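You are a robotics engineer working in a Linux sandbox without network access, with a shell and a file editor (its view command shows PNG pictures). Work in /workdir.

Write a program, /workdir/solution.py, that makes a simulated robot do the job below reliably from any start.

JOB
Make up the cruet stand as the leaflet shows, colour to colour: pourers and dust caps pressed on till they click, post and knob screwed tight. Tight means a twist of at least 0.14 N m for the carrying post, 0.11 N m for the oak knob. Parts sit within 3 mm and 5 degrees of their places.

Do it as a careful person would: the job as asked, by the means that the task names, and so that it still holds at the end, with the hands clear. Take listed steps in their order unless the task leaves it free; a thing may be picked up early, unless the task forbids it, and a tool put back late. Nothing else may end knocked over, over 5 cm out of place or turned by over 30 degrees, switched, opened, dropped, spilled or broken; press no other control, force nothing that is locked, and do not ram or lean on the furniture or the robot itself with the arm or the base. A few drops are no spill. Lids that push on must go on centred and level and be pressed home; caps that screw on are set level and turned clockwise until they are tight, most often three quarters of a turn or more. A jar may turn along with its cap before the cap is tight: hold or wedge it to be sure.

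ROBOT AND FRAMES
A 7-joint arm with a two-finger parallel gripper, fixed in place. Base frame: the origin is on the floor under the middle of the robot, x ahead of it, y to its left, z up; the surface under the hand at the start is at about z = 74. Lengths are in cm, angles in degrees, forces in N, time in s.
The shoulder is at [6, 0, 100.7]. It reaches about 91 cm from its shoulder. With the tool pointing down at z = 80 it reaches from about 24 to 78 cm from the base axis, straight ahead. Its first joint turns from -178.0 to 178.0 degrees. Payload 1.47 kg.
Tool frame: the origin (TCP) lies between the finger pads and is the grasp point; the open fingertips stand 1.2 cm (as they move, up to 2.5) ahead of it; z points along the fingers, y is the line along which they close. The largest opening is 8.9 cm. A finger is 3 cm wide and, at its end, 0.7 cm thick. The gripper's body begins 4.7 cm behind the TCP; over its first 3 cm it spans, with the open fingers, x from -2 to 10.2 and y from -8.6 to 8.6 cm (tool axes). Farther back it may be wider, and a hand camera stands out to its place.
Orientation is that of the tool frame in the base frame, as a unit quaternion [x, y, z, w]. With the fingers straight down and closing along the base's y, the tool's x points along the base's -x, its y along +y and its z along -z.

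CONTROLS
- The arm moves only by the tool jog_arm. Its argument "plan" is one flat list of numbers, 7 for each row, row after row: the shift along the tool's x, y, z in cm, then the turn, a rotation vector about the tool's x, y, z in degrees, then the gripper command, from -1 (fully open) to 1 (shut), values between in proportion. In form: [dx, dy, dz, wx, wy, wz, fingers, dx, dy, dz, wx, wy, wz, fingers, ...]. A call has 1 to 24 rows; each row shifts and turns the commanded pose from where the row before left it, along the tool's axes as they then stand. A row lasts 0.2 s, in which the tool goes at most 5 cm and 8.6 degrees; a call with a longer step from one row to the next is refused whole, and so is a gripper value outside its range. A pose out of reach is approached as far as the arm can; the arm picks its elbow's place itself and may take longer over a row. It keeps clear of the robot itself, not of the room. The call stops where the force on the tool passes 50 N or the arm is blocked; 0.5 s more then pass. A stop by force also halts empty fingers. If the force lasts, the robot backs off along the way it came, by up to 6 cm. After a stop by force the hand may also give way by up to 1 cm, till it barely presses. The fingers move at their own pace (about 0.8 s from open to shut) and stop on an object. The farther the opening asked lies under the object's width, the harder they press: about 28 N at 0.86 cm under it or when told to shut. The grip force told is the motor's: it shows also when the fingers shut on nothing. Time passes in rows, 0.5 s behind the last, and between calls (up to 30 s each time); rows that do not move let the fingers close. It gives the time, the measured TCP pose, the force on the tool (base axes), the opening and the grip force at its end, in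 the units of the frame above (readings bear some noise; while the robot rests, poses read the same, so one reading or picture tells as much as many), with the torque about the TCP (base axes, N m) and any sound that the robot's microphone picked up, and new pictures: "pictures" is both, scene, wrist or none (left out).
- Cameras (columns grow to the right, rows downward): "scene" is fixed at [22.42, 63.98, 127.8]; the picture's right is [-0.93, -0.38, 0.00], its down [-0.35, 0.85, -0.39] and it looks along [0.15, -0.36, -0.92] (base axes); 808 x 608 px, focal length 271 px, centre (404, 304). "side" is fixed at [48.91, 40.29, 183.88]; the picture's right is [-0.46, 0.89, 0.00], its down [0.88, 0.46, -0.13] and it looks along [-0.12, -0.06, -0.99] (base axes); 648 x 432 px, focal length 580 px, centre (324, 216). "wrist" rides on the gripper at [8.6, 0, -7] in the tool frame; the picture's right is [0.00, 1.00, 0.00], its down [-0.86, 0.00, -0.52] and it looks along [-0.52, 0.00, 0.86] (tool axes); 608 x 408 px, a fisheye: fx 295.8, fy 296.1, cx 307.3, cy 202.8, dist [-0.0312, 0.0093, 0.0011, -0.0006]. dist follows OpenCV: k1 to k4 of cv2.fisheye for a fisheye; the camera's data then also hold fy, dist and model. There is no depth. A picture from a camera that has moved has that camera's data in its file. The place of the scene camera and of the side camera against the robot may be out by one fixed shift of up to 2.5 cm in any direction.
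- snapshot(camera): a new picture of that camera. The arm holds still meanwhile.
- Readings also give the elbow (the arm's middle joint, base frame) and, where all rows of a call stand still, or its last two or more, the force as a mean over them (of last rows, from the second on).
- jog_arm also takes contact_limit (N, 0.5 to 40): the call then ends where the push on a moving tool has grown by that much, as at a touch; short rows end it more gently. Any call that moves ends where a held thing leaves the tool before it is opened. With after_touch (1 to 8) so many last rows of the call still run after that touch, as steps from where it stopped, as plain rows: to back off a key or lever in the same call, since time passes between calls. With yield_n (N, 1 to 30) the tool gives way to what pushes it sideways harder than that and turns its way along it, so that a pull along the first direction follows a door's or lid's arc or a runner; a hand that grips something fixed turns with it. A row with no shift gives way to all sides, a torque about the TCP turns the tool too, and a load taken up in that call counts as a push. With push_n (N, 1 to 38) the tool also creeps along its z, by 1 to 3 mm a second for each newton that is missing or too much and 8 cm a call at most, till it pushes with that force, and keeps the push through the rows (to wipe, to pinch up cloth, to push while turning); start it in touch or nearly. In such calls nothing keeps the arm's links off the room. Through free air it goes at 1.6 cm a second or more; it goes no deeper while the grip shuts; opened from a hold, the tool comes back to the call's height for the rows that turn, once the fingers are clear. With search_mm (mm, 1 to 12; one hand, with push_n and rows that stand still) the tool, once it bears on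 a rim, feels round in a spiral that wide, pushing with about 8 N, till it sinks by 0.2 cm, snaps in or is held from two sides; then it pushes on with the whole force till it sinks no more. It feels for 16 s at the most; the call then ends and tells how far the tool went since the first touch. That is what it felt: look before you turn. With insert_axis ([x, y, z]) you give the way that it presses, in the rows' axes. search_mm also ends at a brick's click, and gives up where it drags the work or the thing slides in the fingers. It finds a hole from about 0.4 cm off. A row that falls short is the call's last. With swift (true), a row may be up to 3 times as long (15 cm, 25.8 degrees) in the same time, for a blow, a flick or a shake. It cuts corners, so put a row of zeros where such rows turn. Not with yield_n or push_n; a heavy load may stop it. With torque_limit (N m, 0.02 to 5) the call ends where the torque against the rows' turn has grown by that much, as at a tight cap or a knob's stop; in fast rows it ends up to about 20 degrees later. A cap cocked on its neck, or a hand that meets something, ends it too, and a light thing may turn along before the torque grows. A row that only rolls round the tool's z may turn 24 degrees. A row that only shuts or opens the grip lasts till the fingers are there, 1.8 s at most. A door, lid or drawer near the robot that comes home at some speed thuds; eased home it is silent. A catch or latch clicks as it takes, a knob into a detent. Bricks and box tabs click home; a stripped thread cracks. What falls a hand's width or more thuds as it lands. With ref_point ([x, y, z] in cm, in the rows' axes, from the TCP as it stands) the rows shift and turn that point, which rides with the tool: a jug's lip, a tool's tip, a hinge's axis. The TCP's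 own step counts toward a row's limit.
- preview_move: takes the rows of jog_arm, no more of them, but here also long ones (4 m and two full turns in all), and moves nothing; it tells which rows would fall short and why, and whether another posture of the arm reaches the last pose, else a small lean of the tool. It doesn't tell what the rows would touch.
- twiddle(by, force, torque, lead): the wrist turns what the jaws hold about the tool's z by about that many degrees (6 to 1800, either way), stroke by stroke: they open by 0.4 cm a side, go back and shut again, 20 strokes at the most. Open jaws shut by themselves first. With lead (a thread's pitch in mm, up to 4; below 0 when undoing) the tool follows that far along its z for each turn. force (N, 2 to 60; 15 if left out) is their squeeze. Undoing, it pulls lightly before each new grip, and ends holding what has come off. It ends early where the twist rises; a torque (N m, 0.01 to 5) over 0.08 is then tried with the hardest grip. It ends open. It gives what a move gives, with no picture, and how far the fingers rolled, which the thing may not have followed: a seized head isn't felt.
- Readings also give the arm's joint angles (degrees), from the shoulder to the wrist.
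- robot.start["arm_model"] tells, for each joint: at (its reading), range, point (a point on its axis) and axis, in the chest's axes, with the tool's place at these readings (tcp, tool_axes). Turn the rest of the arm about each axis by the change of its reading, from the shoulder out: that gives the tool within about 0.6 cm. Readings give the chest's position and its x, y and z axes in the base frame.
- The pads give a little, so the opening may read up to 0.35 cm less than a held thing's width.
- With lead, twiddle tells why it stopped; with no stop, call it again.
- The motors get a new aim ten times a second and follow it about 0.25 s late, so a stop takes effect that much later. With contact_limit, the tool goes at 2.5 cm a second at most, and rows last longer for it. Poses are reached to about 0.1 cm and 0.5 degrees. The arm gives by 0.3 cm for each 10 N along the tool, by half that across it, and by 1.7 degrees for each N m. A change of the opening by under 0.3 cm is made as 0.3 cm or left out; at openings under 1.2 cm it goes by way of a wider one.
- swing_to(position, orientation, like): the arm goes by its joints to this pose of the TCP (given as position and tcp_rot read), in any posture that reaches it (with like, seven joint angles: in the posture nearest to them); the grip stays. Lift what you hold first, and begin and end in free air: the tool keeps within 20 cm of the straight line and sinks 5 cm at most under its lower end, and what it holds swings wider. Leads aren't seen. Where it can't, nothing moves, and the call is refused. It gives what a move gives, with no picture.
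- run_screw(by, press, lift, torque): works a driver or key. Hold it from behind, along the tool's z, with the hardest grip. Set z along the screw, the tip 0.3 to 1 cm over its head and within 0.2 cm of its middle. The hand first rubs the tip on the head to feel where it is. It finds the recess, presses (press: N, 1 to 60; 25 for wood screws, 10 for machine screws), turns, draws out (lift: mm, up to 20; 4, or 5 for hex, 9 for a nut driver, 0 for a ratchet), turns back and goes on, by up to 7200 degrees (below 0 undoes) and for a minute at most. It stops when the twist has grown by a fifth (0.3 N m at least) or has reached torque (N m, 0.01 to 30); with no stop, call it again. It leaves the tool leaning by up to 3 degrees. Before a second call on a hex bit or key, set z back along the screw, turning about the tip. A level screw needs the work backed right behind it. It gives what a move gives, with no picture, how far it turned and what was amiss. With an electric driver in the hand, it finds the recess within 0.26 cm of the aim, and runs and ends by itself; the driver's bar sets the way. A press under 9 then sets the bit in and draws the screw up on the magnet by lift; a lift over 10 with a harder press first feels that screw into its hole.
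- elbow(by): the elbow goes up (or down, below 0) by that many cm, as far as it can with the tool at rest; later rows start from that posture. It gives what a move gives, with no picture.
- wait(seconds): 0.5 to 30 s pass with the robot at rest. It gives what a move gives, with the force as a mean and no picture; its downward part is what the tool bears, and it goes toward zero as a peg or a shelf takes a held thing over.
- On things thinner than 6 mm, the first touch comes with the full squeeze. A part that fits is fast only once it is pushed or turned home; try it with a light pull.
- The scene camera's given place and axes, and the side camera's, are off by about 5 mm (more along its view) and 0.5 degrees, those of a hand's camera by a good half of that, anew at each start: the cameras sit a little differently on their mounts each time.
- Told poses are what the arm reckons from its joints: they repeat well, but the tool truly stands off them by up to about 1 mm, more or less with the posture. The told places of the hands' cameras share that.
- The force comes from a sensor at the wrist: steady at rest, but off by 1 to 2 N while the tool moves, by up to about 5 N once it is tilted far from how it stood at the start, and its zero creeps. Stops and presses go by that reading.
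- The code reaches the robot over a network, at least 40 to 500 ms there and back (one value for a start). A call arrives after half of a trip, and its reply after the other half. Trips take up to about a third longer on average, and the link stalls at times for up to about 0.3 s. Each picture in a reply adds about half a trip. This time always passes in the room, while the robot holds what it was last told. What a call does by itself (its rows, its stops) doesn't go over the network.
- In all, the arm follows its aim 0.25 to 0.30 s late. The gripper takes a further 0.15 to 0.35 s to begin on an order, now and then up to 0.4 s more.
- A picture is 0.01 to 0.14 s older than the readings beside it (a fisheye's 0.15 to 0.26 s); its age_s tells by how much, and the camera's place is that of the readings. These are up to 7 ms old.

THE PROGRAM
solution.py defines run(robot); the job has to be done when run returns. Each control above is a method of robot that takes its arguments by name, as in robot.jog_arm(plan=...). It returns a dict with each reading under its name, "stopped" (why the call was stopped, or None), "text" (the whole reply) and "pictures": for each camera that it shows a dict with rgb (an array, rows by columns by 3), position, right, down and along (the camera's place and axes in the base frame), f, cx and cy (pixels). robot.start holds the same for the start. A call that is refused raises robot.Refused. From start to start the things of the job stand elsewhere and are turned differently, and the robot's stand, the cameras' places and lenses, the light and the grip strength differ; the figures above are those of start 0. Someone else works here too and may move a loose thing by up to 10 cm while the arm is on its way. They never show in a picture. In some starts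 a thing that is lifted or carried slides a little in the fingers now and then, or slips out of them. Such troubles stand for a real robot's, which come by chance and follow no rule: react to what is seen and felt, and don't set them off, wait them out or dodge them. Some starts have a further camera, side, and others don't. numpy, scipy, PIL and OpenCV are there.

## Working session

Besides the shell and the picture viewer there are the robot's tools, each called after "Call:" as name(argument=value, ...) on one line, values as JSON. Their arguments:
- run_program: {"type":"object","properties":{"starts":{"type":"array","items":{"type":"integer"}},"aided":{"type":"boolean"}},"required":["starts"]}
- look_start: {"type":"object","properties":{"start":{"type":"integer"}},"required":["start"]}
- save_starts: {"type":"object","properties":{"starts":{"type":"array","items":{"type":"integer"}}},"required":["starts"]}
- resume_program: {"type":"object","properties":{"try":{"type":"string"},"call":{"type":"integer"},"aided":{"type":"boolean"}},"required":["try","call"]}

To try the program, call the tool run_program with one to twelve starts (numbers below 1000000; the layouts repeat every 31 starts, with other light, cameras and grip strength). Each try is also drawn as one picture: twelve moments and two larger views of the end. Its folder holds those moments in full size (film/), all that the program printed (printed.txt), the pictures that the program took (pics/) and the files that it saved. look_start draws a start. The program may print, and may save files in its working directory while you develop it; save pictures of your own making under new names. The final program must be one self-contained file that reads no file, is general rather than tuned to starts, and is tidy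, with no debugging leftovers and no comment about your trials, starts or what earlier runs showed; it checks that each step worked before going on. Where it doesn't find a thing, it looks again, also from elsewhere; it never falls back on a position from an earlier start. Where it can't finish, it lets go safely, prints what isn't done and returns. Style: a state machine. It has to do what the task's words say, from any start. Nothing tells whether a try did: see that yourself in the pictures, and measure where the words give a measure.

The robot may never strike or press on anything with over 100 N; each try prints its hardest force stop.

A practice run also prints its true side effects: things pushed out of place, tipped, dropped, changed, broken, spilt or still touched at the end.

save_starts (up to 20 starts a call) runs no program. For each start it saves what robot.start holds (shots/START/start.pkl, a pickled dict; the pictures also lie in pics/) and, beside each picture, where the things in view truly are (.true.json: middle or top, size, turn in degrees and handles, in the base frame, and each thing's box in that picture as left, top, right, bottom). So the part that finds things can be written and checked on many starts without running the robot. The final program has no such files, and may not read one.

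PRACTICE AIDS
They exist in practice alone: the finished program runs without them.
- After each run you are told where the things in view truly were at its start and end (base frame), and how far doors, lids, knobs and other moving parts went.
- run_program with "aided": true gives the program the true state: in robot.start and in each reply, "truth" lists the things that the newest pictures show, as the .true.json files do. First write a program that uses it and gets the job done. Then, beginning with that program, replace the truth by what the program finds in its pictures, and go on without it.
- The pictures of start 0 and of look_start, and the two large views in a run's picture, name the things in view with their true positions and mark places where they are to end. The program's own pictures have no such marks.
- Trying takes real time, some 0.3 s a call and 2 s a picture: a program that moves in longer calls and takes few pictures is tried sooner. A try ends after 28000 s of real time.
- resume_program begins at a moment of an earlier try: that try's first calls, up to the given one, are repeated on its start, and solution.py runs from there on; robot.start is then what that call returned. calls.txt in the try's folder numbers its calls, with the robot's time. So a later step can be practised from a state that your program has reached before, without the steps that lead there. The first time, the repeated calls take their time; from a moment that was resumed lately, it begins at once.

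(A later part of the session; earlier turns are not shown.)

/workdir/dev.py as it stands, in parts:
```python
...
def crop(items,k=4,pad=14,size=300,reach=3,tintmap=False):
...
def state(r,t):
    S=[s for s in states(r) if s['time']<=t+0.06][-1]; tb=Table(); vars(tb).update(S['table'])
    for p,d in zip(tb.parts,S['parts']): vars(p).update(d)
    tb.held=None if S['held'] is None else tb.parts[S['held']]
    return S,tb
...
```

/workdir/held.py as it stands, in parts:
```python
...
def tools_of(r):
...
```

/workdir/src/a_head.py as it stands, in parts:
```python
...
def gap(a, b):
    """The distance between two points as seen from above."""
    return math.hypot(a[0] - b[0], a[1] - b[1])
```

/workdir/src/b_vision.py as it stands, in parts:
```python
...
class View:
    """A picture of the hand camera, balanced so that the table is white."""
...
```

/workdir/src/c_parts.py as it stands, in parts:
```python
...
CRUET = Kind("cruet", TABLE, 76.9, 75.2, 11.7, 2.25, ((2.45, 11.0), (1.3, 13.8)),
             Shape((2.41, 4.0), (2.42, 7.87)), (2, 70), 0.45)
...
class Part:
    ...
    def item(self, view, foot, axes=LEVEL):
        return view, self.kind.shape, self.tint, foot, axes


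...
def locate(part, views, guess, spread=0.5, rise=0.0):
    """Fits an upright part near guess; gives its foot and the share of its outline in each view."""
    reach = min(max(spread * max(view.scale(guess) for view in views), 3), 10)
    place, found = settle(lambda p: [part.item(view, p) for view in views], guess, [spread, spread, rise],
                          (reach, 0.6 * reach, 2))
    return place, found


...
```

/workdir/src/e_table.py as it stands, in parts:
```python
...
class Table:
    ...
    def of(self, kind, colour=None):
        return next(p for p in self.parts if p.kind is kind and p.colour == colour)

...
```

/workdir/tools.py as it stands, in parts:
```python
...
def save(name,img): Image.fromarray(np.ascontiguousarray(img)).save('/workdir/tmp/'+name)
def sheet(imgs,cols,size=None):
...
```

```bash
cd /workdir && cat src/g_job.py
```

```text
# ---------------------------------------------------------------- the job

TWISTS = np.arange(-130.0, 131.0, 10.0)
PITCHES = (0, 4, 8, 12, 16, 20, 25, 30, 35, 40)
MARGIN = 0.4
HOPS = sorted((0.14 * np.array([i + j % 2 / 2, 0.87 * j]) for i in range(-4, 5) for j in range(-2, 3)),
              key=lambda hop: math.hypot(hop[0] / 1.4, hop[1]))[:25]


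class Trouble(Exception):
    """The job can't go on."""


class Dropped(Exception):
    """The part has left the fingers."""


@dataclass
class Grip:
    """How a part lies in the hand: its foot in the tool's frame, and the pitch at which it is upright."""

    foot: np.ndarray
    pitch: float

    @classmethod
    def planned(cls, kind, pitch):
        """The grip with the fingertips' lower corners at the part's holding height."""
        s, c = math.sin(math.radians(pitch)), math.cos(math.radians(pitch))
        x = -1.5 * pitch / 45
        return cls(np.array([x, 0, 2.5]) - (kind.hold + (1.5 + x) * s) * np.array([s, 0, -c]), pitch)

    def poses(self, foot, twists):
        """The hand's poses with the part upright on this point."""
        poses = np.array([pose_at(foot, twist, self.pitch) for twist in twists])
        for _ in range(3):
            poses[:, :3] = foot - tool_axes(poses) @ self.foot
        return poses

    def pose(self, foot, twist):
        return self.poses(foot, [twist])[0]

    def balls(self, kind):
        """Balls in the tool's frame that cover the part."""
        radius, top = kind.body[0]
        up = turn([0, -self.pitch, 0]) @ -UP
        return [(*self.foot + height * up, radius) for height in np.arange(min(radius, top), top + 0.1, max(radius, 2))]


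def drawn_back(poses, kind):
    """The poses with the fingers drawn back from over a part."""
    back = np.zeros_like(poses)
    back[..., :3] = max(6.0, kind.body[-1][1] - kind.hold + 2.6) * tool_axes(poses)[..., 2]
    return poses - back


def loose_width(kind):
    return kind.width + 1.8


class Job:
    """The state machine. Each state is a method that returns the next one."""

    def __init__(self, robot):
        self.robot, self.arm, self.table = robot, Arm(robot), Table()
        self.part = self.grip = self.twist = self.target = None
        self.offsets = {}
        self.tries = Counter()

    def run(self):
        state = self.survey
        while state:
            try:
                state = state()
            except Dropped:
                state = self.lost
            except (Trouble, self.robot.Refused) as trouble:
                print(f"Stopping: {trouble}")
                state = None if state == self.finish else self.finish
        for part in self.table.parts:
            if not part.fitted:
                print(f"Not done: {part}")

    # ---- helpers

    def count(self, what, limit):
        """Counts another go at something with the present part."""
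        self.tries[self.part, what] += 1
        if self.tries[self.part, what] > limit:
            raise Trouble(f"{self.part or 'the stand'}: too many goes to {what}")
        return self.tries[self.part, what]

    def space(self, **options):
        held = self.table.held
        if held:
            return self.table.space(held.kind.width, self.grip.balls(held.kind), **options)
        return self.table.space(max(self.arm.width, (1 - self.arm.fingers) * OPEN / 2), **options)

    def move(self, goal, **options):
        """Goes to a pose by a clear way, low if it carries something; tells whether it got there."""
        held = self.table.held
        way = self.space().way(self.arm.pose, goal, 0.1 if held else 0.0)
        if way is None:
            raise Trouble(f"no clear way for {self.part}")
        arrived = self.arm.follow(way, 3.0 if held else 4.5, rest=2, **options)
        if held and not self.holds():
            raise Dropped
        return arrived

    def set_elbow(self, right=False):
        """Changes the arm's posture, high above the table."""
        point = at_height(SHOULDER + 56 * heading(min(azimuth(self.arm.pose), 92)), 108)
        self.move(pose_at(point, *self.arm.pose[3:]) if self.table.held else pose_at(point))
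        self.arm.swing_elbow(right)

    def travel(self, goal, **options):
        """Goes to a pose, in another posture if the present one doesn't reach it."""
        for _ in range(3):
            if self.move(goal, **options):
                return
            if self.arm.fell_short:
                self.set_elbow(azimuth(goal) > 75 and not self.arm.elbow_right)
        raise Trouble("the arm can't get there")

    def look_from(self, pose):
        self.travel(pose, pictures="wrist")
        return self.arm.look()

    def look_round(self, middle, shift=0):
        """Pictures of the whole work place, from above all that stands there."""
        views = []
        self.arm.set_fingers(OPEN, now=False)
        for angle, radius, pitch in ((0, 46, 35), (32, 46, 35), (28, 35, 15), (-8, 35, 15), (-42, 35, 15), (-32, 46, 35)):
            angle += middle + shift
            beyond = max(angle - MAST_AZIMUTH, 0)
            point = SHOULDER + (radius + shift / 3) * heading(angle - beyond)
            self.arm.follow([pose_at(at_height(point, 108), -1.5 * beyond, pitch)], 4.5, rest=2, pictures="wrist")
            if self.arm.reply["stopped"]:
                raise Trouble(f"the arm was stopped: {self.arm.reply['stopped']}")
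            views.append(self.arm.look())
        return [views[i] for i in (0, 1, 5, 2, 3, 4)]

    def pick_options(self, part, grip, foot):
        """For each twist, the room there is to take a part from this point."""
        poses = grip.poses(foot, TWISTS)
        space = self.table.space(loose_width(part.kind), skip=self.table.column(part) if foot[2] > 77 else [part],
                                 rack=part.kind not in (POST, POURER))
        return self.room_at(space, poses, part.kind, part.kind.rest > TABLE and 3.3 or 2.0)

    def fit_options(self, part, grip):
        """For each twist, the room there is to put a part in its place."""
        poses = grip.poses(self.table.place_for(part), TWISTS)
        space = self.table.space(loose_width(part.kind), skip=self.table.column(part))
        return self.room_at(space, poses, part.kind, part.kind.entry - part.kind.seat + 2.0)

    @staticmethod
    def room_at(space, poses, kind, lift):
        back = drawn_back(poses, kind)
        return np.min([space.room(p) for p in (poses, (poses + back) / 2, back, raised(poses, lift))], 0)

    @staticmethod
    def best_twist(rooms, liked):
        """The cost and the twist of the best of these options."""
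        costs = np.where(rooms > MARGIN, 3 / np.clip(rooms, 0.1, 2.5) + (abs(TWISTS - liked) + abs(TWISTS)) / 250, np.inf)
        return costs.min(), TWISTS[costs.argmin()]

    def plan_pick(self, part):
        """The cost, grip and twist to take a part with, if possible such that it can go straight on."""
        plans = []
        for pitch in PITCHES:
            grip = Grip.planned(part.kind, pitch)
            onward, liked = self.best_twist(self.fit_options(part, grip), 0)
            cost, twist = self.best_twist(self.pick_options(part, grip, part.foot), liked)
            plans.append((cost + min(onward, 12 if part.kind.rest == TABLE else np.inf) + pitch / 8, grip, twist))
        return min(plans, key=lambda plan: plan[0])

    def let_go(self):
        """Opens the fingers and draws back for a look."""
        kind = self.part.kind
        self.arm.ease()
        self.arm.set_fingers(loose_width(kind))
        self.table.held = None
        self.arm.follow([drawn_back(self.arm.pose, kind)], 2.0, rest=2, pictures="wrist")
        return self.arm.look()

    def holds(self):
        return abs(self.arm.width - self.part.kind.width) < 0.45

    def held_foot(self):
        return self.arm.position + self.arm.axes @ self.grip.foot

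    def see_held(self, view):
        """Checks how the part lies in the fingers."""
        arm, grip, pivot = self.arm, self.grip, np.array([0, 0, 1.8])

        def shifted(p):
            return Grip(pivot + p[:3] + turn([0, p[3], 0]) @ (grip.foot - pivot), grip.pitch - p[3])

        def scene(p):
            now = shifted(p)
            return [self.part.item(view, arm.position + arm.axes @ now.foot, turn((arm.pose[4] - now.pitch) * arm.axes[:, 1]))]

        if self.part.kind.shape:
            self.tight = settle(scene, np.zeros(4), [0.03, 0.03, 0.02, 0.2], (4, 2))
            self.loose = settle(scene, np.zeros(4), [0.4, 0.1, 0.6, 6], (10, 6, 3, 2))
            if self.loose[1][0] > 0.45:
                arm.fix = arm.fix - [0.6 * self.loose[0][1], 0, 0, 0, 0, 0]
                view.correct(arm.fix)

    def aim(self, view):
        """Where the part's foot has to go, by the base and what already stands in its well."""
        target = self.table.place_for(self.part)
        below = [p for p in self.table.column(self.part) if p.fitted and p.kind.shape]
        if self.part.kind is KNOB:
            return at_height(self.table.of(POST).foot, target[2])
        if below:
            guide = below[-1] if below[-1].kind is POURER else below[0]
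            foot, found = locate(guide, [view], guide.foot, 0.2)
            if found[0] > 0.7 * guide.kind.likeness:
                guide.foot = foot
            target = at_height(guide.foot, target[2])
        return target

    # ---- states

    def survey(self):
        """Finds the base, the leaflet and the parts, and how the camera sits on the hand."""
        arm, table = self.arm, self.table
        guesses = [spot_base(View(picture)) for picture in self.robot.start["pictures"].values()]
        middles = [azimuth(guess) for guess in guesses if guess is not None][:1]
        arm.follow([pose_at(at_height(SHOULDER + 38 * heading(azimuth(arm.pose)), 112), arm.pose[3])])
        for middle in middles + [azimuth(arm.pose) + 40, 90]:
            arm.follow([pose_at(at_height(SHOULDER + 52 * heading(min(middle, 92)), 110))], 4.5)
            arm.swing_elbow()
            views = self.look_round(middle)
            guesses = [guess for guess in map(spot_base, views) if guess is not None]
            if guesses and abs(azimuth(guesses[0]) - middle) > 20:
                views = self.look_round(azimuth(guesses[0]))
            if guesses:
                break
        else:
            raise Trouble("the base wasn't found")
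        table.base, arm.fix, _ = calibrate(views, guesses[0])
        table.leaflet = spot_leaflet(views[:3], table.base)
        table.identify(views)
        table.fence(12.5)
        for twist in (-120, -40, 40, 120):
            poses = np.array([pose_at(at_height(table.base - 2 * heading(azimuth(table.base) - twist), z), twist)
                              for z in (88, 92, 96, 100)])
            views += [self.look_from(pose) for pose in poses[self.space().room(poses) > 2.5][:1]]
        table.base, arm.fix, _ = calibrate(views, table.base)
        for view in views:
            view.correct(arm.fix)
        for part in table.parts:
            part.foot = None
        table.identify(views)
        table.fence(12.5)
        return self.choose

    def search(self):
        """Looks again, from other places each time, for the parts that aren't where they were."""
        shift = (0, 12, -9, 6, -4)[self.count("find it", 5) - 1]
        self.set_elbow()
        views = self.look_round(azimuth(self.table.base), shift)
        for view in views:
            self.table.update(view)
        self.table.identify(views)
        self.table.fence(8)
        return self.choose

    def choose(self):
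        """Takes up the next step of the leaflet, beginning with the part that is easiest to get at."""
        todo = [p for p in self.table.parts if not p.fitted]
        if not todo:
            return self.finish
        self.part = next((p for p in todo if p.foot is None), None)
        if self.part:
            return self.search
        self.part = min((p for p in todo if p.kind is todo[0].kind), key=lambda p: self.plan_pick(p)[0])
        return self.approach

    def approach(self):
        """Goes over the part and sees that it is still there."""
        self.count("take it", 8)
        part, expected = self.part, self.part.foot
        cost, self.grip, self.twist = self.plan_pick(part)
        if cost == np.inf:
            raise Trouble(f"no room to take {part}")
        right = azimuth(part.foot) > MAST_AZIMUTH
        if right != self.arm.elbow_right or (not right and abs(self.arm.joints[2]) > 35):
            self.set_elbow(right)
        self.arm.set_fingers(loose_width(part.kind), now=False)
        view = self.look_from(drawn_back(self.grip.pose(part.foot, self.twist), part.kind))
        seen = part in self.table.update(view)
        if part.kind in (POST, POURER):
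            seen = self.table.see_rack([view])
        if seen and part.kind is POURER:
            foot, found = locate(part, [view], part.foot, 0.2)
            part.foot = foot if found[0] > POURER.likeness else part.foot
        self.table.fence(8)
        if not seen:
            part.foot = None
            return self.search
        return self.approach if gap(part.foot, expected) > 0.8 else self.take

    def take(self):
        """Grips the part and lifts it clear."""
        arm, part = self.arm, self.part
        pose = self.grip.pose(part.foot, self.twist)
        if not arm.follow([drawn_back(pose, part.kind), pose], 2.0, contact_limit=5) and arm.pose[2] > pose[2] + 0.4:
            self.let_go()
            return self.approach
        arm.trim(pose, within=0.07)
        arm.set_fingers(0)
        if not self.holds():
            self.let_go()
            return self.approach
        self.grip = Grip((part.foot - arm.position) @ arm.axes * [1, 0, 1], arm.pose[4])
        self.table.held = part
        arm.follow([raised(arm.pose, 2.0 if part.kind.rest == TABLE else 3.3)], 1.2)
        return self.carry

    def carry(self):
        """Brings the part over its place."""
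        part = self.part
        cost, self.twist = self.best_twist(self.fit_options(part, self.grip), self.twist)
        if cost == np.inf:
            return self.park
        expected = self.table.place_for(part)
        view = self.look_from(self.grip.pose(at_height(expected, part.kind.entry + 2), self.twist))
        self.see_held(view)
        self.table.update(view)
        if not self.table.see_base(view):
            raise Trouble("the base is gone")
        if gap(self.table.place_for(part), expected) > 0.8:
            return self.carry
        self.target = self.aim(view)
        return self.insert

    def park(self):
        """Sets the part down where it can be taken with a better grip."""
        raise Trouble("park")

    def lost(self):
        """The part has left the fingers."""
        self.table.held = self.part.foot = None
        self.arm.follow([raised(self.arm.pose, 5)], 2.0)
        return self.search

    def insert(self):
        """Lowers the part into its place; if it stands on a rim, tries again a little to the side."""
        arm, kind = self.arm, self.part.kind
        across = np.array([unit(arm.axes[:, 0] * [1, 1, 0]), arm.axes[:, 1]])
        for hop in HOPS:
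            offset = self.offsets.get(kind.name, 0) + hop
            above = self.grip.pose(at_height(self.target + offset @ across, kind.entry + 0.3), self.twist)
            arm.follow([raised(arm.pose, max(above[2] - arm.pose[2], 0)), above], 1.0, rest=1, contact_limit=4)
            arm.trim(above, self.grip.foot)
            arm.heard = ""
            steps = [0.07] * 10 + [(kind.entry - kind.seat - 0.1) / 12] * 12
            arm.jog([[*-step * UP @ arm.axes, 0, 0, 0] for step in steps], contact_limit=2.5)
            if not self.holds():
                raise Dropped
            if self.held_foot()[2] < kind.seat + 0.6 * (kind.entry - kind.seat):
                self.offsets[kind.name] = offset - 0.3 * hop
                self.part.foot = self.held_foot()
                return self.screw if kind.torque else self.press if kind.clicks else self.check
        raise Trouble(f"{self.part} doesn't go in")

    def press(self):
        """Pushes the part home as it is held."""
        return self.check if self.arm.bear_down(0.8 * self.arm.reply["gripper_force"]) else self.push

    def push(self):
        """Pushes the part home with the shut fingers on its top."""
        arm, kind = self.arm, self.part.kind
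        self.let_go()
        top = pose_at(at_height(self.target, kind.seat + kind.body[-1][1] + 2.5), self.twist)
        arm.set_fingers(0, now=False)
        arm.follow([raised(arm.pose, 1.5), raised(top, 2.0)], 2.0, rest=2)
        arm.trim(raised(top, 2.0))
        arm.follow([raised(top, -0.5)], 0.3, contact_limit=4)
        if not arm.bear_down(32):
            raise Trouble("no click")
        return self.check

    def screw(self):
        """Takes the part squarely and turns it until it is tight."""
        arm, kind = self.arm, self.part.kind
        arm.ease()
        arm.set_fingers(kind.width + 1.0)
        self.table.held = None
        self.grip = Grip.planned(kind, 0)
        pose = self.grip.pose(at_height(self.target, self.part.foot[2]), arm.pose[3])
        arm.follow([pose], 1.0, rest=1)
        arm.trim(pose)
        for _ in range(4):
            reply = arm.take(self.robot.twiddle(by=1200, force=15, torque=kind.torque, lead=kind.lead))
            if "torque asked for" in reply["text"]:
                self.target = at_height(arm.position, kind.seat)
                return self.check
        raise Trouble(f"{self.part} doesn't get tight")

    def check(self):
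        """Lets go and sees that the part sits in its place."""
        part = self.part
        view = self.let_go()
        part.foot, part.fitted = at_height(self.target, part.kind.seat), True
        if part.kind.shape:
            self.checked = foot, found = locate(part, [view], part.foot, 0.3, 0.5)
        self.table.update(view)
        return self.choose

    def finish(self):
        """Takes the hand clear of everything."""
        if self.table.held:
            self.let_go()
        self.travel(pose_at(at_height(SHOULDER + 38 * heading(azimuth(self.arm.pose)), 112), self.arm.pose[3]))


def run(robot):
    Job(robot).run()
```

```bash
cd /workdir && cat dbg.py dev.py held.py tools.py resume.py sm.py; ls runs; ls runs/019_start10 | head -20
```

```text
import pickle as _pk
np.set_printoptions(suppress=True,linewidth=200,precision=2)
_L=open('log.txt','w')
def _P(*x): _L.write(' '.join(str(v) for v in x)+'\n'); _L.flush()
_CR={'green':'olive','blue':'rice','red':'wine','yellow':'sunflower'}
def _truth(job,p,near):
    T=job.arm.reply.get('truth') or []
    key={'post':'carrying post','cruet':f"{_CR.get(p.colour)}",'collar':'collar','pourer':f'{p.colour} pourer','cap':f'{p.colour} dust cap','knob':'oak knob'}[p.kind.name]
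    L=[t for t in T if key in t['name']]
    if not L or near is None: return ''
    t=min(L,key=lambda t:gap(t['centre'],near))
    d=np.array([*t['centre'][:2],t['foot_top_z'][0]])-near
    return f"err {d} tilt {t['tilt']}"+(' !!' if abs(d).max()>0.28 or t['tilt']>2 else '')
_S=[]
def _dump(job,n):
    t=job.table; P=t.parts; ix=lambda p: None if p is None else P.index(p)
    plain=lambda d:{k:v for k,v in d.items() if isinstance(v,(int,float,str,bool,tuple,np.ndarray,np.floating,type(None)))}
    _S.append(dict(time=job.arm.reply['time'],next=n.__name__ if n else None,table=plain(vars(t)),held=ix(t.held),part=ix(job.part),
        parts=[plain(vars(p)) for p in P],job=dict(plain(vars(job)),offsets=dict(job.offsets)),grip=job.grip and vars(job.grip).copy(),arm=dict(elbow_right=job.arm.elbow_right,fix=job.arm.fix,fingers=job.arm.fingers,heard=job.arm.heard),
        tries={(ix(k[0]),k[1]):v for k,v in job.tries.items()}))
    _pk.dump(_S,open('states.pkl','wb'))
_NOTE=[]
def _wrap(name):
    f=getattr(Job,name)
    def g(self):
        self.tight=self.loose=self.checked=None
        try: n=f(self)
        except BaseException as e:
            _dump(self,self.lost if isinstance(e,Dropped) else getattr(self,name)); _P(f"t{self.arm.reply['time']:.1f}",name,self.part,'EXC !!',repr(e),self.arm.reply['position'],self.arm.reply['ft_force'],self.arm.width,*_NOTE); _NOTE.clear(); raise
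        a=self.arm; p=self.part; x=''
        if name=='survey': x=f'fix {a.fix} base {self.table.base} missing {[str(q) for q in self.table.parts if q.foot is None]}'
        if name=='approach': x=f'pitch {self.grip.pitch} twist {self.twist} foot {p.foot} '+_truth(self,p,p.foot)
        if name in('take','carry','insert','press','push') and self.table.held: x=f'w {a.width} g {a.reply["gripper_force"]} F {a.reply["ft_force"]} foot {self.held_foot()} '+_truth(self,p,self.held_foot())
        if name=='carry' and self.tight: x+=f' tight {self.tight[1]} loose {self.loose[0]} {self.loose[1]}'
        if name=='carry' and getattr(self,'target',None) is not None: x+=f' aim {(self.target-self.table.place_for(p))[:2]} tw {self.twist}'
        if name=='push': x+=f' F {a.reply["ft_force"]} z {a.position[2]}'
        if name=='check': x=(f'seen {self.checked[0]-self.table.place_for(p)} {self.checked[1]} ' if self.checked else '')+_truth(self,p,self.table.place_for(p))
        if name!='choose' or n.__name__!='approach': _P(f"t{a.reply['time']:.1f} {name}>{n.__name__ if n else None} {p} q3 {a.joints[2]:.0f} n{_N[0]}",x,*_NOTE); _NOTE.clear()
        _N[0]=0
        _dump(self,n)
        return n
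    g.__name__=name; setattr(Job,name,g)
_names=list(vars(Job))
for _n in _names[_names.index('survey'):]:
    if callable(getattr(Job,_n)) and _n[0]!='_': _wrap(_n)
_N=[0,0]
_take=Arm.take
def _t(self,reply):
    _N[0]+=1
    s=str(reply.get('stopped') or '')
    if 'force on the tool changed' in s: _NOTE.append(f"<touch z{reply['position'][2]}>")
    elif s: _NOTE.append(f"<{'' if 'torque asked' in s else '!! '}{s[:110]} {reply['position']} {reply['ft_force']}>")
    if 'out of reach' in reply['text']: _NOTE.append('<!! short '+reply['text'].split('out of reach')[1][36:120].split('\n')[0]+'>')
    if _N[1]==0: _pk.dump({k:v for k,v in reply.items() if k in('position','tcp_rot')},open('start.pkl','wb')); _N[1]=1
    if reply.get('fingers rolled') is not None: _NOTE.append(f"<rolled {reply['fingers rolled']} z{reply['position'][2]}>")
    if reply.get('heard'): _NOTE.append(f"<{reply['heard']}{'' if reply['heard']=='snap' else ' !!'} F{reply['ft_force'][2]} z{reply['position'][2]}>")
    return _take(self,reply)
Arm.take=_t
import glob,os
from tools import *
for f in sorted(glob.glob('/workdir/src/[a-z]_*.py')): exec(compile(open(f).read(),f,'exec'))
def wrist(run): return sorted(n[:-4] for n in os.listdir(f'/workdir/runs/{run}/pics') if n.endswith('wrist.png'))
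def crop(items,k=4,pad=14,size=300,reach=3,tintmap=False):
    view=items[0][0]
    E=[find_edges(*it,reach) for it in items]
    Q=[view.project(e[0]@it[4].T+it[3]) for e,it in zip(E,items)]
    A=np.vstack(Q); c=(A.max(0)+A.min(0))/2; h=(A.max(0)-A.min(0)).max()/2+pad; k=size/2/h
    M=np.array([[k,0,size/2-k*c[0]],[0,k,size/2-k*c[1]]])
    src=np.clip(view.rgb*200,0,255).astype(np.uint8) if not tintmap else np.dstack([np.clip(view.tint(items[0][2])*255,0,255).astype(np.uint8)]*3)
    im=cv2.warpAffine(src,M,(size,size),flags=cv2.INTER_CUBIC)
    for e,q in zip(E,Q):
        for p in q: cv2.circle(im,tuple(np.round(p*k+M[:,2]).astype(int)),1,(255,0,255),-1)
        for p in e[2][e[3]]: cv2.circle(im,tuple(np.round(p*k+M[:,2]).astype(int)),1,(0,255,255),-1)
    return im
def runs(*pre): return sorted((os.path.basename(d) for p in pre for d in glob.glob(f'/workdir/runs/{p}_*')),key=lambda r:int(r.split('start')[1]))
def num(r): return int(r.split('start')[1])
def tr(r):
    f=f'/workdir/runs/{r}/truth.json'
    L=truth(num(r)%31)+(json.load(open(f)) if os.path.exists(f) else []); out=[]
    for t in L:
        if not any(t['name']==o['name'] and np.abs(np.subtract(t['centre'],o['centre'])).max()<0.3 for o in out): out.append(t)
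    return out
def tbase(T):
    b=[t for t in T if 'base' in t['name']][0]; return np.array([*b['centre'][:2],b['yaw']])
np.set_printoptions(suppress=True,linewidth=200)
FIX=pickle.load(open('/workdir/fixes.pkl','rb'))
def views(r): return [View(pic(r,n),FIX[r]) for n in wrist(r) if n[:3]!='000']
CR={'olive oil cruet':'green','rice vinegar cruet':'blue','wine vinegar cruet':'red','sunflower oil cruet':'yellow'}
FIX.update({'003_start0':FIX['008_start0'],'007_start2':FIX['009_start2'],'007_start7':FIX['008_start7']})
def states(r): return pickle.load(open(f'/workdir/runs/{r}/states.pkl','rb'))
def state(r,t):
    S=[s for s in states(r) if s['time']<=t+0.06][-1]; tb=Table(); vars(tb).update(S['table'])
    for p,d in zip(tb.parts,S['parts']): vars(p).update(d)
    tb.held=None if S['held'] is None else tb.parts[S['held']]
    return S,tb
def timed(r):
    """(time, picture name) for the wrist pictures, by matching their order with the log of pictures"""
    return pickle.load(open(f'/workdir/runs/{r}/looks.pkl','rb'))
def near_pic(r,point,k=0,lo=0):
    L=[]
    for n in wrist(r):
        c=json.load(open(f'/workdir/runs/{r}/pics/{n}.json')); ax=np.array([c['right'],c['down'],c['along']])
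        tcp=np.array(c['position'])-8.6*(-0.86*ax[1]-0.52*ax[2])+7*(-0.52*ax[1]+0.86*ax[2])
        if int(n[:3])>=lo and np.linalg.norm(tcp-point)<2.5: L.append(n)
    return L
from bias import *
def tools_of(r):
    J=lambda n:json.load(open(f'/workdir/runs/{r}/pics/{n}.json'))
    fr=lambda c:(np.array(c['position']),np.array([c['right'],c['down'],c['along']]).T)
    S=load(num(r)) if num(r)<31 else pickle.load(open(f'/workdir/runs/{r}/start.pkl','rb'))
    o,A=fr(J('000_wrist')); R=Rotation.from_quat(S['tcp_rot']).as_matrix(); t=A.T@(np.array(S['position'])-o); M=A.T@R
    out={}
    for n in wrist(r):
        o,A=fr(J(n)); out[n]=(o+A@t,A@M)
    return out
def held_pics(r):
    T=tools_of(r)
    lo=0
    for ev,s,err,l in events(r):
        if ev!='carry>insert': continue
        i=s['part']; g=Grip(**s['grip']); foot=arr(re.search(r'foot \[([^]]*)\]',l).group(1))
        N=[n for n in T if np.linalg.norm(T[n][0]+T[n][1]@g.foot-foot)<0.2 and int(n[:3])>lo]
        if not N: continue
        lo=int(N[0][:3]); yield i,s,g,err,N[0],T[N[0]]
if __name__=='__main__':
  ims=[]
  for r in runs('013','014'):
    R=defaultdict(list)
    for i,s,g,err,n,(tcp,ax) in held_pics(r):
        p=Table().parts[i]
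        if not p.kind.shape: continue
        v=View(pic(r,n),s['arm']['fix']); f=tcp+ax@g.foot
        q,sh=settle(lambda d:[p.item(v,f+ax@d)],np.zeros(3),[0.2,0.2,0.05],(6,3,2))
        R[KN[i]].append([*q[:2],sh[0]])
        if r in('014_start4','013_start7') and COL[i] in('yellow','green',None): ims.append(crop([p.item(v,f+ax@q)],size=240,pad=25))
    print(r,' '.join(f"{k} x{np.mean(v,0)[0]:.2f} y{np.mean(v,0)[1]:.2f}±{np.std(v,0)[1]:.2f} s{np.mean(v,0)[2]:.2f} |" for k,v in R.items()))
  save('a.png',sheet(ims,6))
def pick_pics(r):
    T=tools_of(r); lo=0
    for ev,s,err,l in events(r):
        if ev!='approach>take': continue
        i=s['part']; p=Table().parts[i]; g=Grip(**s['grip']); foot=s['parts'][i]['foot']
        at=drawn_back(g.pose(foot,s['job']['twist']),p.kind)[:3]
        N=sorted([n for n in T if np.linalg.norm(T[n][0]-at)<1.2 and int(n[:3])>lo])
        if N: lo=int(N[0][:3]); yield p,s,foot,err,N[0],T[N[0]]
import pickle, json, glob, numpy as np, cv2
from PIL import Image
def load(s):
    return pickle.load(open(f'/workdir/shots/{s}/start.pkl','rb'))
def truth(s):
    out=[]
    for f in glob.glob(f'/workdir/shots/{s}/pics/*.true.json'):
        for t in json.load(open(f))['things']:
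            if not any(t['name']==o['name'] and t['centre']==o['centre'] for o in out): out.append(t)
    return out
def save(name,img): Image.fromarray(np.ascontiguousarray(img)).save('/workdir/tmp/'+name)
def sheet(imgs,cols,size=None):
    if size is None: size=(max(i.shape[1] for i in imgs),max(i.shape[0] for i in imgs))
    rows=(len(imgs)+cols-1)//cols
    S=np.zeros((rows*size[1],cols*size[0],3),np.uint8)
    for k,i in enumerate(imgs):
        f=min(size[0]/i.shape[1],size[1]/i.shape[0])
        j=cv2.resize(i,(int(i.shape[1]*f),int(i.shape[0]*f)),interpolation=cv2.INTER_AREA if f<1 else cv2.INTER_CUBIC)
        S[(k//cols)*size[1]:(k//cols)*size[1]+j.shape[0],(k%cols)*size[0]:(k%cols)*size[0]+j.shape[1]]=j
    return S
def proj(cam,P):
    P=np.asarray(P,float); d=P-np.asarray(cam['position'])
    x=d@np.asarray(cam['right']); y=d@np.asarray(cam['down']); z=d@np.asarray(cam['along'])
    if cam.get('model')=='fisheye':
        r=np.hypot(x,y); th=np.arctan2(r,z); k=cam['dist']
        td=th*(1+k[0]*th**2+k[1]*th**4+k[2]*th**6+k[3]*th**8); s=td/np.maximum(r,1e-9)
        return np.stack([cam['cx']+cam['f']*x*s,cam['cy']+cam['fy']*y*s],-1)
    z=np.where(z>1e-3,z,1e-3)
    return np.stack([cam['cx']+cam['f']*x/z,cam['cy']+cam['f']*y/z],-1)
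def ortho(cam,c,ang,w,h,res,z=74):
    u,v=np.meshgrid((np.arange(w)-w/2)*res,(h/2-np.arange(h))*res)
    ca,sa=np.cos(ang),np.sin(ang)
    P=np.stack([c[0]+ca*u-sa*v,c[1]+sa*u+ca*v,np.full_like(u,z)],-1)
    q=proj(cam,P).astype(np.float32)
    return cv2.remap(cam['rgb'],q[...,0],q[...,1],cv2.INTER_CUBIC)
def pic(run,name):
    base=f'/workdir/runs/{run}/pics/{name}'
    c=json.load(open(base+'.json')); c['rgb']=np.array(Image.open(base+'.png').convert('RGB'))
    for k in ('position','right','down','along','dist'):
        if k in c: c[k]=np.array(c[k])
    return c
def label(im,t):
    im=im.copy(); cv2.putText(im,str(t),(5,20),0,0.6,(255,0,255),2); return im
def elevation(cam,c,z0,z1,w,res,grid=1.0):
    """picture on the vertical plane through c that faces the camera, with a grid"""
    d=np.array(c[:2])-cam['position'][:2]; d/=np.linalg.norm(d); t=np.array([-d[1],d[0]])
    u,v=np.meshgrid(np.arange(-w,w,res),np.arange(z1,z0,-res))
    P=np.stack([c[0]-t[0]*u,c[1]-t[1]*u,v],-1)
    q=proj(cam,P).astype(np.float32)
    im=cv2.remap(cam['rgb'],q[...,0],q[...,1],cv2.INTER_CUBIC)
    for z in np.arange(np.ceil(z0),z1,grid):
        y=min(int((z1-z)/res),im.shape[0]-1); im[y,::4]=(255,0,255); cv2.putText(im,f'{z:.0f}',(2,y-2),0,0.45,(0,0,255),1)
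    for x in np.arange(-np.floor(w),w,grid):
        xx=min(int((x+w)/res),im.shape[1]-1); im[::4,xx]=(255,0,255)
    return im
def ray(cam,uv):
    uv=np.asarray(uv,float)
    x=(uv[...,0]-cam['cx'])/cam['f']; y=(uv[...,1]-cam['cy'])/cam.get('fy',cam['f'])
    if cam.get('model')=='fisheye':
        td=np.hypot(x,y); th=td.copy(); k=cam['dist']
        for _ in range(6): th=td/(1+k[0]*th**2+k[1]*th**4+k[2]*th**6+k[3]*th**8)
        s=np.sin(th)/np.maximum(td,1e-9); d=np.stack([x*s,y*s,np.cos(th)],-1)
    else: d=np.stack([x,y,np.ones_like(x)],-1)
    return d@np.stack([cam['right'],cam['down'],cam['along']])
def hit(cam,uv,z):
    d=ray(cam,uv); return cam['position']+d*((z-cam['position'][2])/d[...,2])[...,None]
"""resume.py TRY TIME : builds solution.py that carries on from the state saved at that time"""
import sys,pickle,base64,subprocess
r,t=sys.argv[1],float(sys.argv[2])
S=[s for s in pickle.load(open(f'runs/{r}/states.pkl','rb')) if abs(s['time']-t)<0.06][0]
if len(sys.argv)>3: S['next']=sys.argv[3]
call=[l.split()[0] for l in open(f'runs/{r}/calls.txt') if l[0].isdigit() and abs(float(l.split()[1])-t)<0.06][-1]
subprocess.run(['./build.sh','dbg.py'])
open('solution.py','a').write(f'''
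def _survey(self):
    import base64
    S=_pk.loads(base64.b64decode({base64.b64encode(pickle.dumps(S))!r}))
    t=self.table; P=t.parts; ob=lambda i: None if i is None else P[i]
    vars(t).update(S['table']); vars(self).update(S['job']); vars(self.arm).update(S['arm'])
    for p,d in zip(P,S['parts']): vars(p).update(d)
    t.held=ob(S['held']); self.part=ob(S['part']); self.grip=S['grip'] and Grip(**S['grip'])
    self.tries=Counter({{(ob(k[0]),k[1]):v for k,v in S['tries'].items()}})
    return getattr(self,S['next'])
Job.survey=_survey
''')
print('call',call,'next',S['next'])
"""sm.py PREFIX [pattern] : the unusual lines of the logs"""
import sys,glob,re
USUAL={'survey>choose','approach>take','take>carry','carry>insert','insert>check','insert>press','insert>screw','press>check','screw>check','check>choose','choose>inspect','choose>finish','inspect>finish'}
for d in sorted(glob.glob(f'/workdir/runs/{sys.argv[1]}*')):
    L=open(d+'/log.txt').read().splitlines(); g=[float(x) for l in L for x in re.findall(r' g ([\d.]+)',l)]
    print('==',d.split('/')[-1],'grip',g and g[0],open(d+'/printed.txt').read().strip().replace('\n','; ')[:200])
    for l in L:
        w=l.split()
        if len(sys.argv)>2:
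            if re.search(sys.argv[2],l): print(l[:330])
        elif '!!' in l or w[1] not in USUAL or l.count('<touch')>1 or (w[1][:6]=='survey' and 'missing []' not in l): print(l[:330])
003_start0
004_start3
005_start3
006_start3
007_start1
007_start2
007_start4
007_start5
007_start6
007_start7
008_start0
008_start12
008_start7
009_start11
009_start15
009_start19
009_start2
009_start20
009_start25
009_start28
009_start9
010_start3
011_start3
012_start3
013_start0
013_start7
014_start1
014_start2
014_start4
014_start5
014_start6
014_start8
015_start6
016_start6
017_start6
018_start6
019_start10
019_start11
019_start12
019_start13
019_start14
019_start15
019_start16
019_start17
019_start18
019_start19
019_start20
019_start9
calls.txt
film
film.png
log.txt
pics
printed.txt
solution.py
start.pkl
states.pkl
```

```bash
cd /workdir && cat > s.sh <<'EOF'
#!/bin/bash
python sm.py "$@" | sed -E 's/ +/ /g; s/w [0-9.]+ g [0-9.]+ F \[[^]]*\] //; s/<touch z([0-9.]+)>/\1/g' | grep -v 'finish>None'
EOF
chmod +x s.sh; ./s.sh 019_start10 . | cut -c1-220; ./s.sh 019_start12 . | cut -c1-260; ./s.sh 019_start17 . | cut -c1-220; nproc
```

```text
== 019_start10 grip 22.7 Stopping: cruet (green): too many goes to find it; Not done: cruet (green); Not done: collar (blue); Not done: collar (red); Not done: collar (yellow); Not done: collar (green); Not done: pourer 
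t50.9 survey>choose None q3 -68 n16 fix [ 0.22 0.25 0.03 -0.29 0.21 -0.24] base [38.66 43.68 41.04] missing []
t64.6 approach>take post q3 -17 n3 pitch 0 twist 0.0 foot [67.93 22.37 74.5 ] err [ 0.17 -0.07 0. ] tilt 0
t74.3 take>carry post q3 -19 n5 foot [67.83 22.42 77.74] err [ 0.17 -0.12 0.06] tilt 0
t78.7 carry>insert post q3 -3 n1 foot [38.67 43.61 80.18] err [0.13 0.09 0.02] tilt 0 aim [0. 0.] tw 0.0
t89.3 insert>screw post q3 -6 n5 foot [38.73 43.6 77.23] err [ 0.07 0.1 -0.03] tilt 0 96.18
t201.3 screw>check post q3 26 n4 <rolled 1060.0 z96.02> <the twist at the wrist rose to the torque asked for [38.77, 43.51, 95.92] [0.2, 0.2, 0.2]> <rolled 389.0 z95.92>
t204.9 check>choose post q3 27 n2 err [ 0.16 -0.09 0. ] tilt 0
t209.6 approach>take cruet (yellow) q3 41 n1 pitch 0 twist 0.0 foot [ 2.32 53.88 74. ] err [0.08 0.02 0. ] tilt 0
t216.5 take>carry cruet (yellow) q3 40 n3 foot [ 2.4 53.85 75.96] err [-0. -0.05 -0.06] tilt 0
t221.3 carry>insert cruet (yellow) q3 24 n1 foot [39.04 50.4 78.73] err [ 0.06 -0.1 -0.03] tilt 0 tight [0.71] loose [ 0. -0.05 -0.09 -0.26] [0.81] aim [0. 0.] tw 0.0
t233.0 insert>check cruet (yellow) q3 23 n5 foot [39.09 50.37 75.21] err [ 0.01 -0.07 -0.01] tilt 0 89.41
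t236.4 check>choose cruet (yellow) q3 24 n2 seen [-0.04 0.09 -0.08] [0.75] err [-0.01 0.02 0. ] tilt 0
t239.8 approach>take cruet (red) q3 30 n1 pitch 0 twist 0.0 foot [19.98 60.31 74. ] err [-0.08 -0.01 0. ] tilt 0
t246.7 take>carry cruet (red) q3 29 n3 foot [20.04 60.37 75.94] err [-0.04 -0.07 -0.04] tilt 0
t250.7 carry>insert cruet (red) q3 21 n1 foot [38.25 37.03 78.98] err [-0.05 -0.03 0.02] tilt 1 tight [0.25] loose [-0.05 -0.06 -0.14 -0.4 ] [0.82] aim [0. 0.] tw 0.0
t262.4 insert>check cruet (red) q3 21 n5 foot [38.3 37. 75.21] err [-0.1 -0. -0.01] tilt 0 89.46
t265.8 check>choose cruet (red) q3 21 n2 seen [-0.1 0.01 0.04] [0.77] err [-0.05 -0.01 0. ] tilt 0
t269.4 approach>take cruet (blue) q3 25 n1 pitch 4 twist 0.0 foot [31.84 64.71 74. ] err [-0.04 -0.01 0. ] tilt 0
t276.4 take>carry cruet (blue) q3 24 n3 foot [31.77 64.73 76.08] err [ 0.03 -0.03 0.02] tilt 0
t281.8 carry>insert cruet (blue) q3 14 n1 foot [45.35 43.18 78.78] err [-0.05 0.02 -0.08] tilt 0 tight [0.43] loose [-0.03 0.02 -0.12 -0.46] [0.7] aim [0. 0.] tw 40.0
t292.0 insert>check cruet (blue) q3 13 n4 foot [45.29 43.15 75.24] err [ 0.01 -0.05 -0.04] tilt 0 89.53
t295.6 check>choose cruet (blue) q3 14 n2 seen [-0.09 -0.12 0. ] [0.64] err [-0.02 -0.1 0. ] tilt 0
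t300.1 approach>search cruet (green) q3 26 n1 pitch 25 twist 0.0 foot None 
t320.6 search>choose cruet (green) q3 -22 n8 
t325.9 approach>search cruet (green) q3 -5 n1 pitch 25 twist 0.0 foot None 
t345.9 search>choose cruet (green) q3 -17 n8 
t350.8 approach>search cruet (green) q3 -3 n1 pitch 25 twist 0.0 foot None 
t371.1 search>choose cruet (green) q3 -23 n8 
t378.1 approach>search cruet (green) q3 -8 n1 pitch 25 twist 0.0 foot None 
t398.1 search>choose cruet (green) q3 -20 n8 
t403.4 approach>search cruet (green) q3 -4 n1 pitch 25 twist 0.0 foot None 
t423.8 search>choose cruet (green) q3 -22 n8 
t429.2 approach>search cruet (green) q3 -7 n1 pitch 25 twist 0.0 foot None 
t429.2 search cruet (green) EXC !! Trouble('cruet (green): too many goes to find it') [30.19, 73.2, 93.92] [0.3, 0.4, 0.4] 4.09
== 019_start12 grip 27.8 Stopping: cruet (yellow) doesn't go in; Not done: cruet (yellow); Not done: collar (blue); Not done: collar (red); Not done: collar (yellow); Not done: collar (green); Not done: pourer (blue); Not don
t50.3 survey>choose None q3 -68 n16 fix [-0.07 0.1 -0.25 -0.11 0.14 -0.05] base [ 50.57 36.27 -76.17] missing []
t64.9 approach>take post q3 -14 n3 pitch 0 twist 0.0 foot [54.24 -1.06 74.5 ] err [0.06 0.06 0. ] tilt 0
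t71.9 take>carry post q3 -13 n3 foot [54.17 -1.06 77.82] err [ 0.03 -0.04 -0.02] tilt 0
t76.4 carry>insert post q3 8 n1 foot [50.52 36.19 80. ] err [-0.02 0.11 -0. ] tilt 0 aim [0. 0.] tw 0.0
t84.0 insert>screw post q3 9 n3 foot [50.6 36.43 77.23] err [ 0. -0.03 -0.03] tilt 0 96.24
t194.7 screw>check post q3 18 n4 <rolled 1060.0 z95.92> <the twist at the wrist rose to the torque asked for [50.59, 36.32, 95.86] [-0.1, 0.1, -0.1]> <rolled 362.0 z95.86>
t198.0 check>choose post q3 18 n2 err [0.06 0.12 0. ] tilt 0
t201.8 approach>take cruet (green) q3 23 n1 pitch 0 twist 0.0 foot [38.27 52.82 74. ] err [0.03 0.08 0. ] tilt 0
t208.7 take>carry cruet (green) q3 22 n3 foot [38.35 52.82 75.99] err [0.05 0.08 0.01] tilt 0
t211.8 carry>insert cruet (green) q3 16 n1 foot [53.99 42.03 78.94] err [ 0.11 0.07 -0.04] tilt 0 tight [0.63] loose [ 0.04 0.07 -0.01 -0.28] [0.78] aim [0. 0.] tw 0.0
t222.0 insert>check cruet (green) q3 16 n4 foot [53.94 41.93 75.19] err [ 0.06 -0.03 0.01] tilt 0 89.35
t225.6 check>choose cruet (green) q3 16 n2 seen [-0.01 -0.06 0.11] [0.69] err [ 0.03 -0.09 0. ] tilt 0
t228.5 approach>take cruet (blue) q3 24 n1 pitch 0 twist 0.0 foot [35.08 40.91 74. ] err [0.02 0.09 0. ] tilt 0
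t235.2 take>carry cruet (blue) q3 24 n3 foot [35.02 40.88 76.09] err [0.08 0.02 0.01] tilt 0
t238.7 carry>insert cruet (blue) q3 14 n1 foot [47.16 30.58 78.89] err [ 0.04 0.02 -0.09] tilt 1 tight [0.44] loose [ 0.06 0.1 -0.02 -0.13] [0.78] aim [0. 0.] tw 20.0
t246.3 insert>check cruet (blue) q3 14 n2 foot [47.19 30.77 75.23] err [ 0.01 -0.07 -0.03] tilt 0 89.39
t249.5 check>choose cruet (blue) q3 14 n2 seen [ 0.1 -0.02 -0.06] [0.76] err [0.11 0. 0. ] tilt 0
t253.1 approach>take cruet (red) q3 24 n1 pitch 0 twist 0.0 foot [32.84 62.31 74. ] err [0.06 0.09 0. ] tilt 0
t261.0 take>carry cruet (red) q3 24 n4 foot [32.76 62.35 75.96] err [ 0.04 0.05 -0.06] tilt 0
t264.9 carry>insert cruet (red) q3 14 n1 foot [45. 39.81 78.9 ] err [ 0.1 -0.01 0. ] tilt 0 tight [0.67] loose [ 0.12 0.02 -0.04 -0.28] [0.8] aim [0. 0.] tw 40.0
t272.5 insert>check cruet (red) q3 14 n2 foot [44.91 39.84 75.21] err [ 0.09 0.06 -0.01] tilt 0 89.44
t275.9 check>choose cruet (red) q3 14 n2 seen [ 0.09 0.05 -0.1 ] [0.75] err [0.13 0.08 0. ] tilt 0
t280.5 approach>search cruet (yellow) q3 31 n1 pitch 35 twist -20.0 foot None 
t300.0 search>choose cruet (yellow) q3 -19 n8 
t305.6 approach>search cruet (yellow) q3 -10 n1 pitch 35 twist -20.0 foot None 
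t324.9 search>choose cruet (yellow) q3 -15 n8 
t330.2 approach>approach cruet (yellow) q3 -2 n1 pitch 35 twist -20.0 foot [57.47 67.63 74. ] err [-0.27 -1.53 0. ] tilt 0 !!
t332.2 approach>take cruet (yellow) q3 1 n1 pitch 40 twist -20.0 foot [57.47 67.63 74. ] err [-0.27 -1.53 0. ] tilt 0 !!
t340.2 take>carry cruet (yellow) q3 1 n4 foot [57.56 67.59 75.88] err [-0.36 -1.49 0.02] tilt 1 !!
t344.9 carry>insert cruet (yellow) q3 17 n1 foot [56.11 32.99 79.05] err [-0.11 -1.49 -0.05] tilt 1 !! tight [0.] loose [0. 0. 0. 0.] [0.] aim [0. 0.] tw -50.0
t480.5 insert cruet (yellow) EXC !! Trouble("cruet (yellow) doesn't go in") [56.08, 32.71, 91.34] [-0.5, -0.5, -2.0] 2.24 91.33 91.35 91.34 91.33 91.33 91.33 91.34 91.32 91.33 91.34 91.35 91.33 91.35 <touch z91.35
== 019_start17 grip 27.8 Stopping: no clear way for post; Not done: post; Not done: cruet (blue); Not done: cruet (red); Not done: cruet (yellow); Not done: cruet (green); Not done: collar (blue); Not done: collar (red);
t41.0 survey>choose None q3 -65 n15 fix [ 0.41 0.15 0.12 -0.25 0.13 -0.09] base [ 5.69 55.68 -104.31] missing []
t56.0 approach>take post q3 -3 n3 pitch 40 twist -10.0 foot [43.61 63.94 74.5 ] err [-0.01 -0.14 0. ] tilt 0
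t65.5 take>carry post q3 -3 n6 foot [43.66 63.9 77.74] err [-0.06 -0. 0.06] tilt 0
t65.5 carry post EXC !! Trouble('no clear way for post') [43.39, 63.34, 97.18] [0.2, -0.2, -1.9] 2.24
2
```

```bash
cd /workdir && cat > t1.py <<'EOF'
from held import *
ims=[]
for r,t,pt,col in (('019_start10',295.7,[30.19,73.2,93.92],'green'),('019_start12',276,None,'yellow')):
    S,tb=state(r,t); p=tb.of(CRUET,col); print(p.foot)
    T=tools_of(r)
    N=[n for n in T if gap(T[n][0],p.foot)<9 and T[n][0][2]<98]
    print(N)
    for n in N[:1]+N[-1:]:
        v=View(pic(r,n),S['arm']['fix'])
        print(locate(p,[v],p.foot))
        ims.append(pic(r,n)['rgb']); ims.append(np.hstack([crop([p.item(v,p.foot)],size=300,pad=40),crop([p.item(v,p.foot)],size=300,pad=40,tintmap=True)]))
save('a.png',sheet(ims,2,(608,330)))
EOF
python t1.py
```

```text
[31.03090434 75.96081786 74.        ]
['092_wrist', '103_wrist', '113_wrist', '123_wrist', '134_wrist', '144_wrist']
(array([31.03090434, 75.96081786, 74.        ]), array([0.]))Traceback (most recent call last):
  File "/workdir/t1.py", line 11, in <module>
    ims.append(pic(r,n)['rgb']); ims.append(np.hstack([crop([p.item(v,p.foot)],size=300,pad=40),crop([p.item(v,p.foot)],size=300,pad=40,tintmap=True)]))
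                                                       ~~~~^^^^^^^^^^^^^^^^^^^^^^^^^^^^^^^^^^^^
  File "/workdir/dev.py", line 9, in crop
    A=np.vstack(Q); c=(A.max(0)+A.min(0))/2; h=(A.max(0)-A.min(0)).max()/2+pad; k=size/2/h
                       ~~~~~^^^
    return umr_maximum(a, axis, None, out, keepdims, initial, where)
ValueError: zero-size array to reduction operation maximum which has no identity
```

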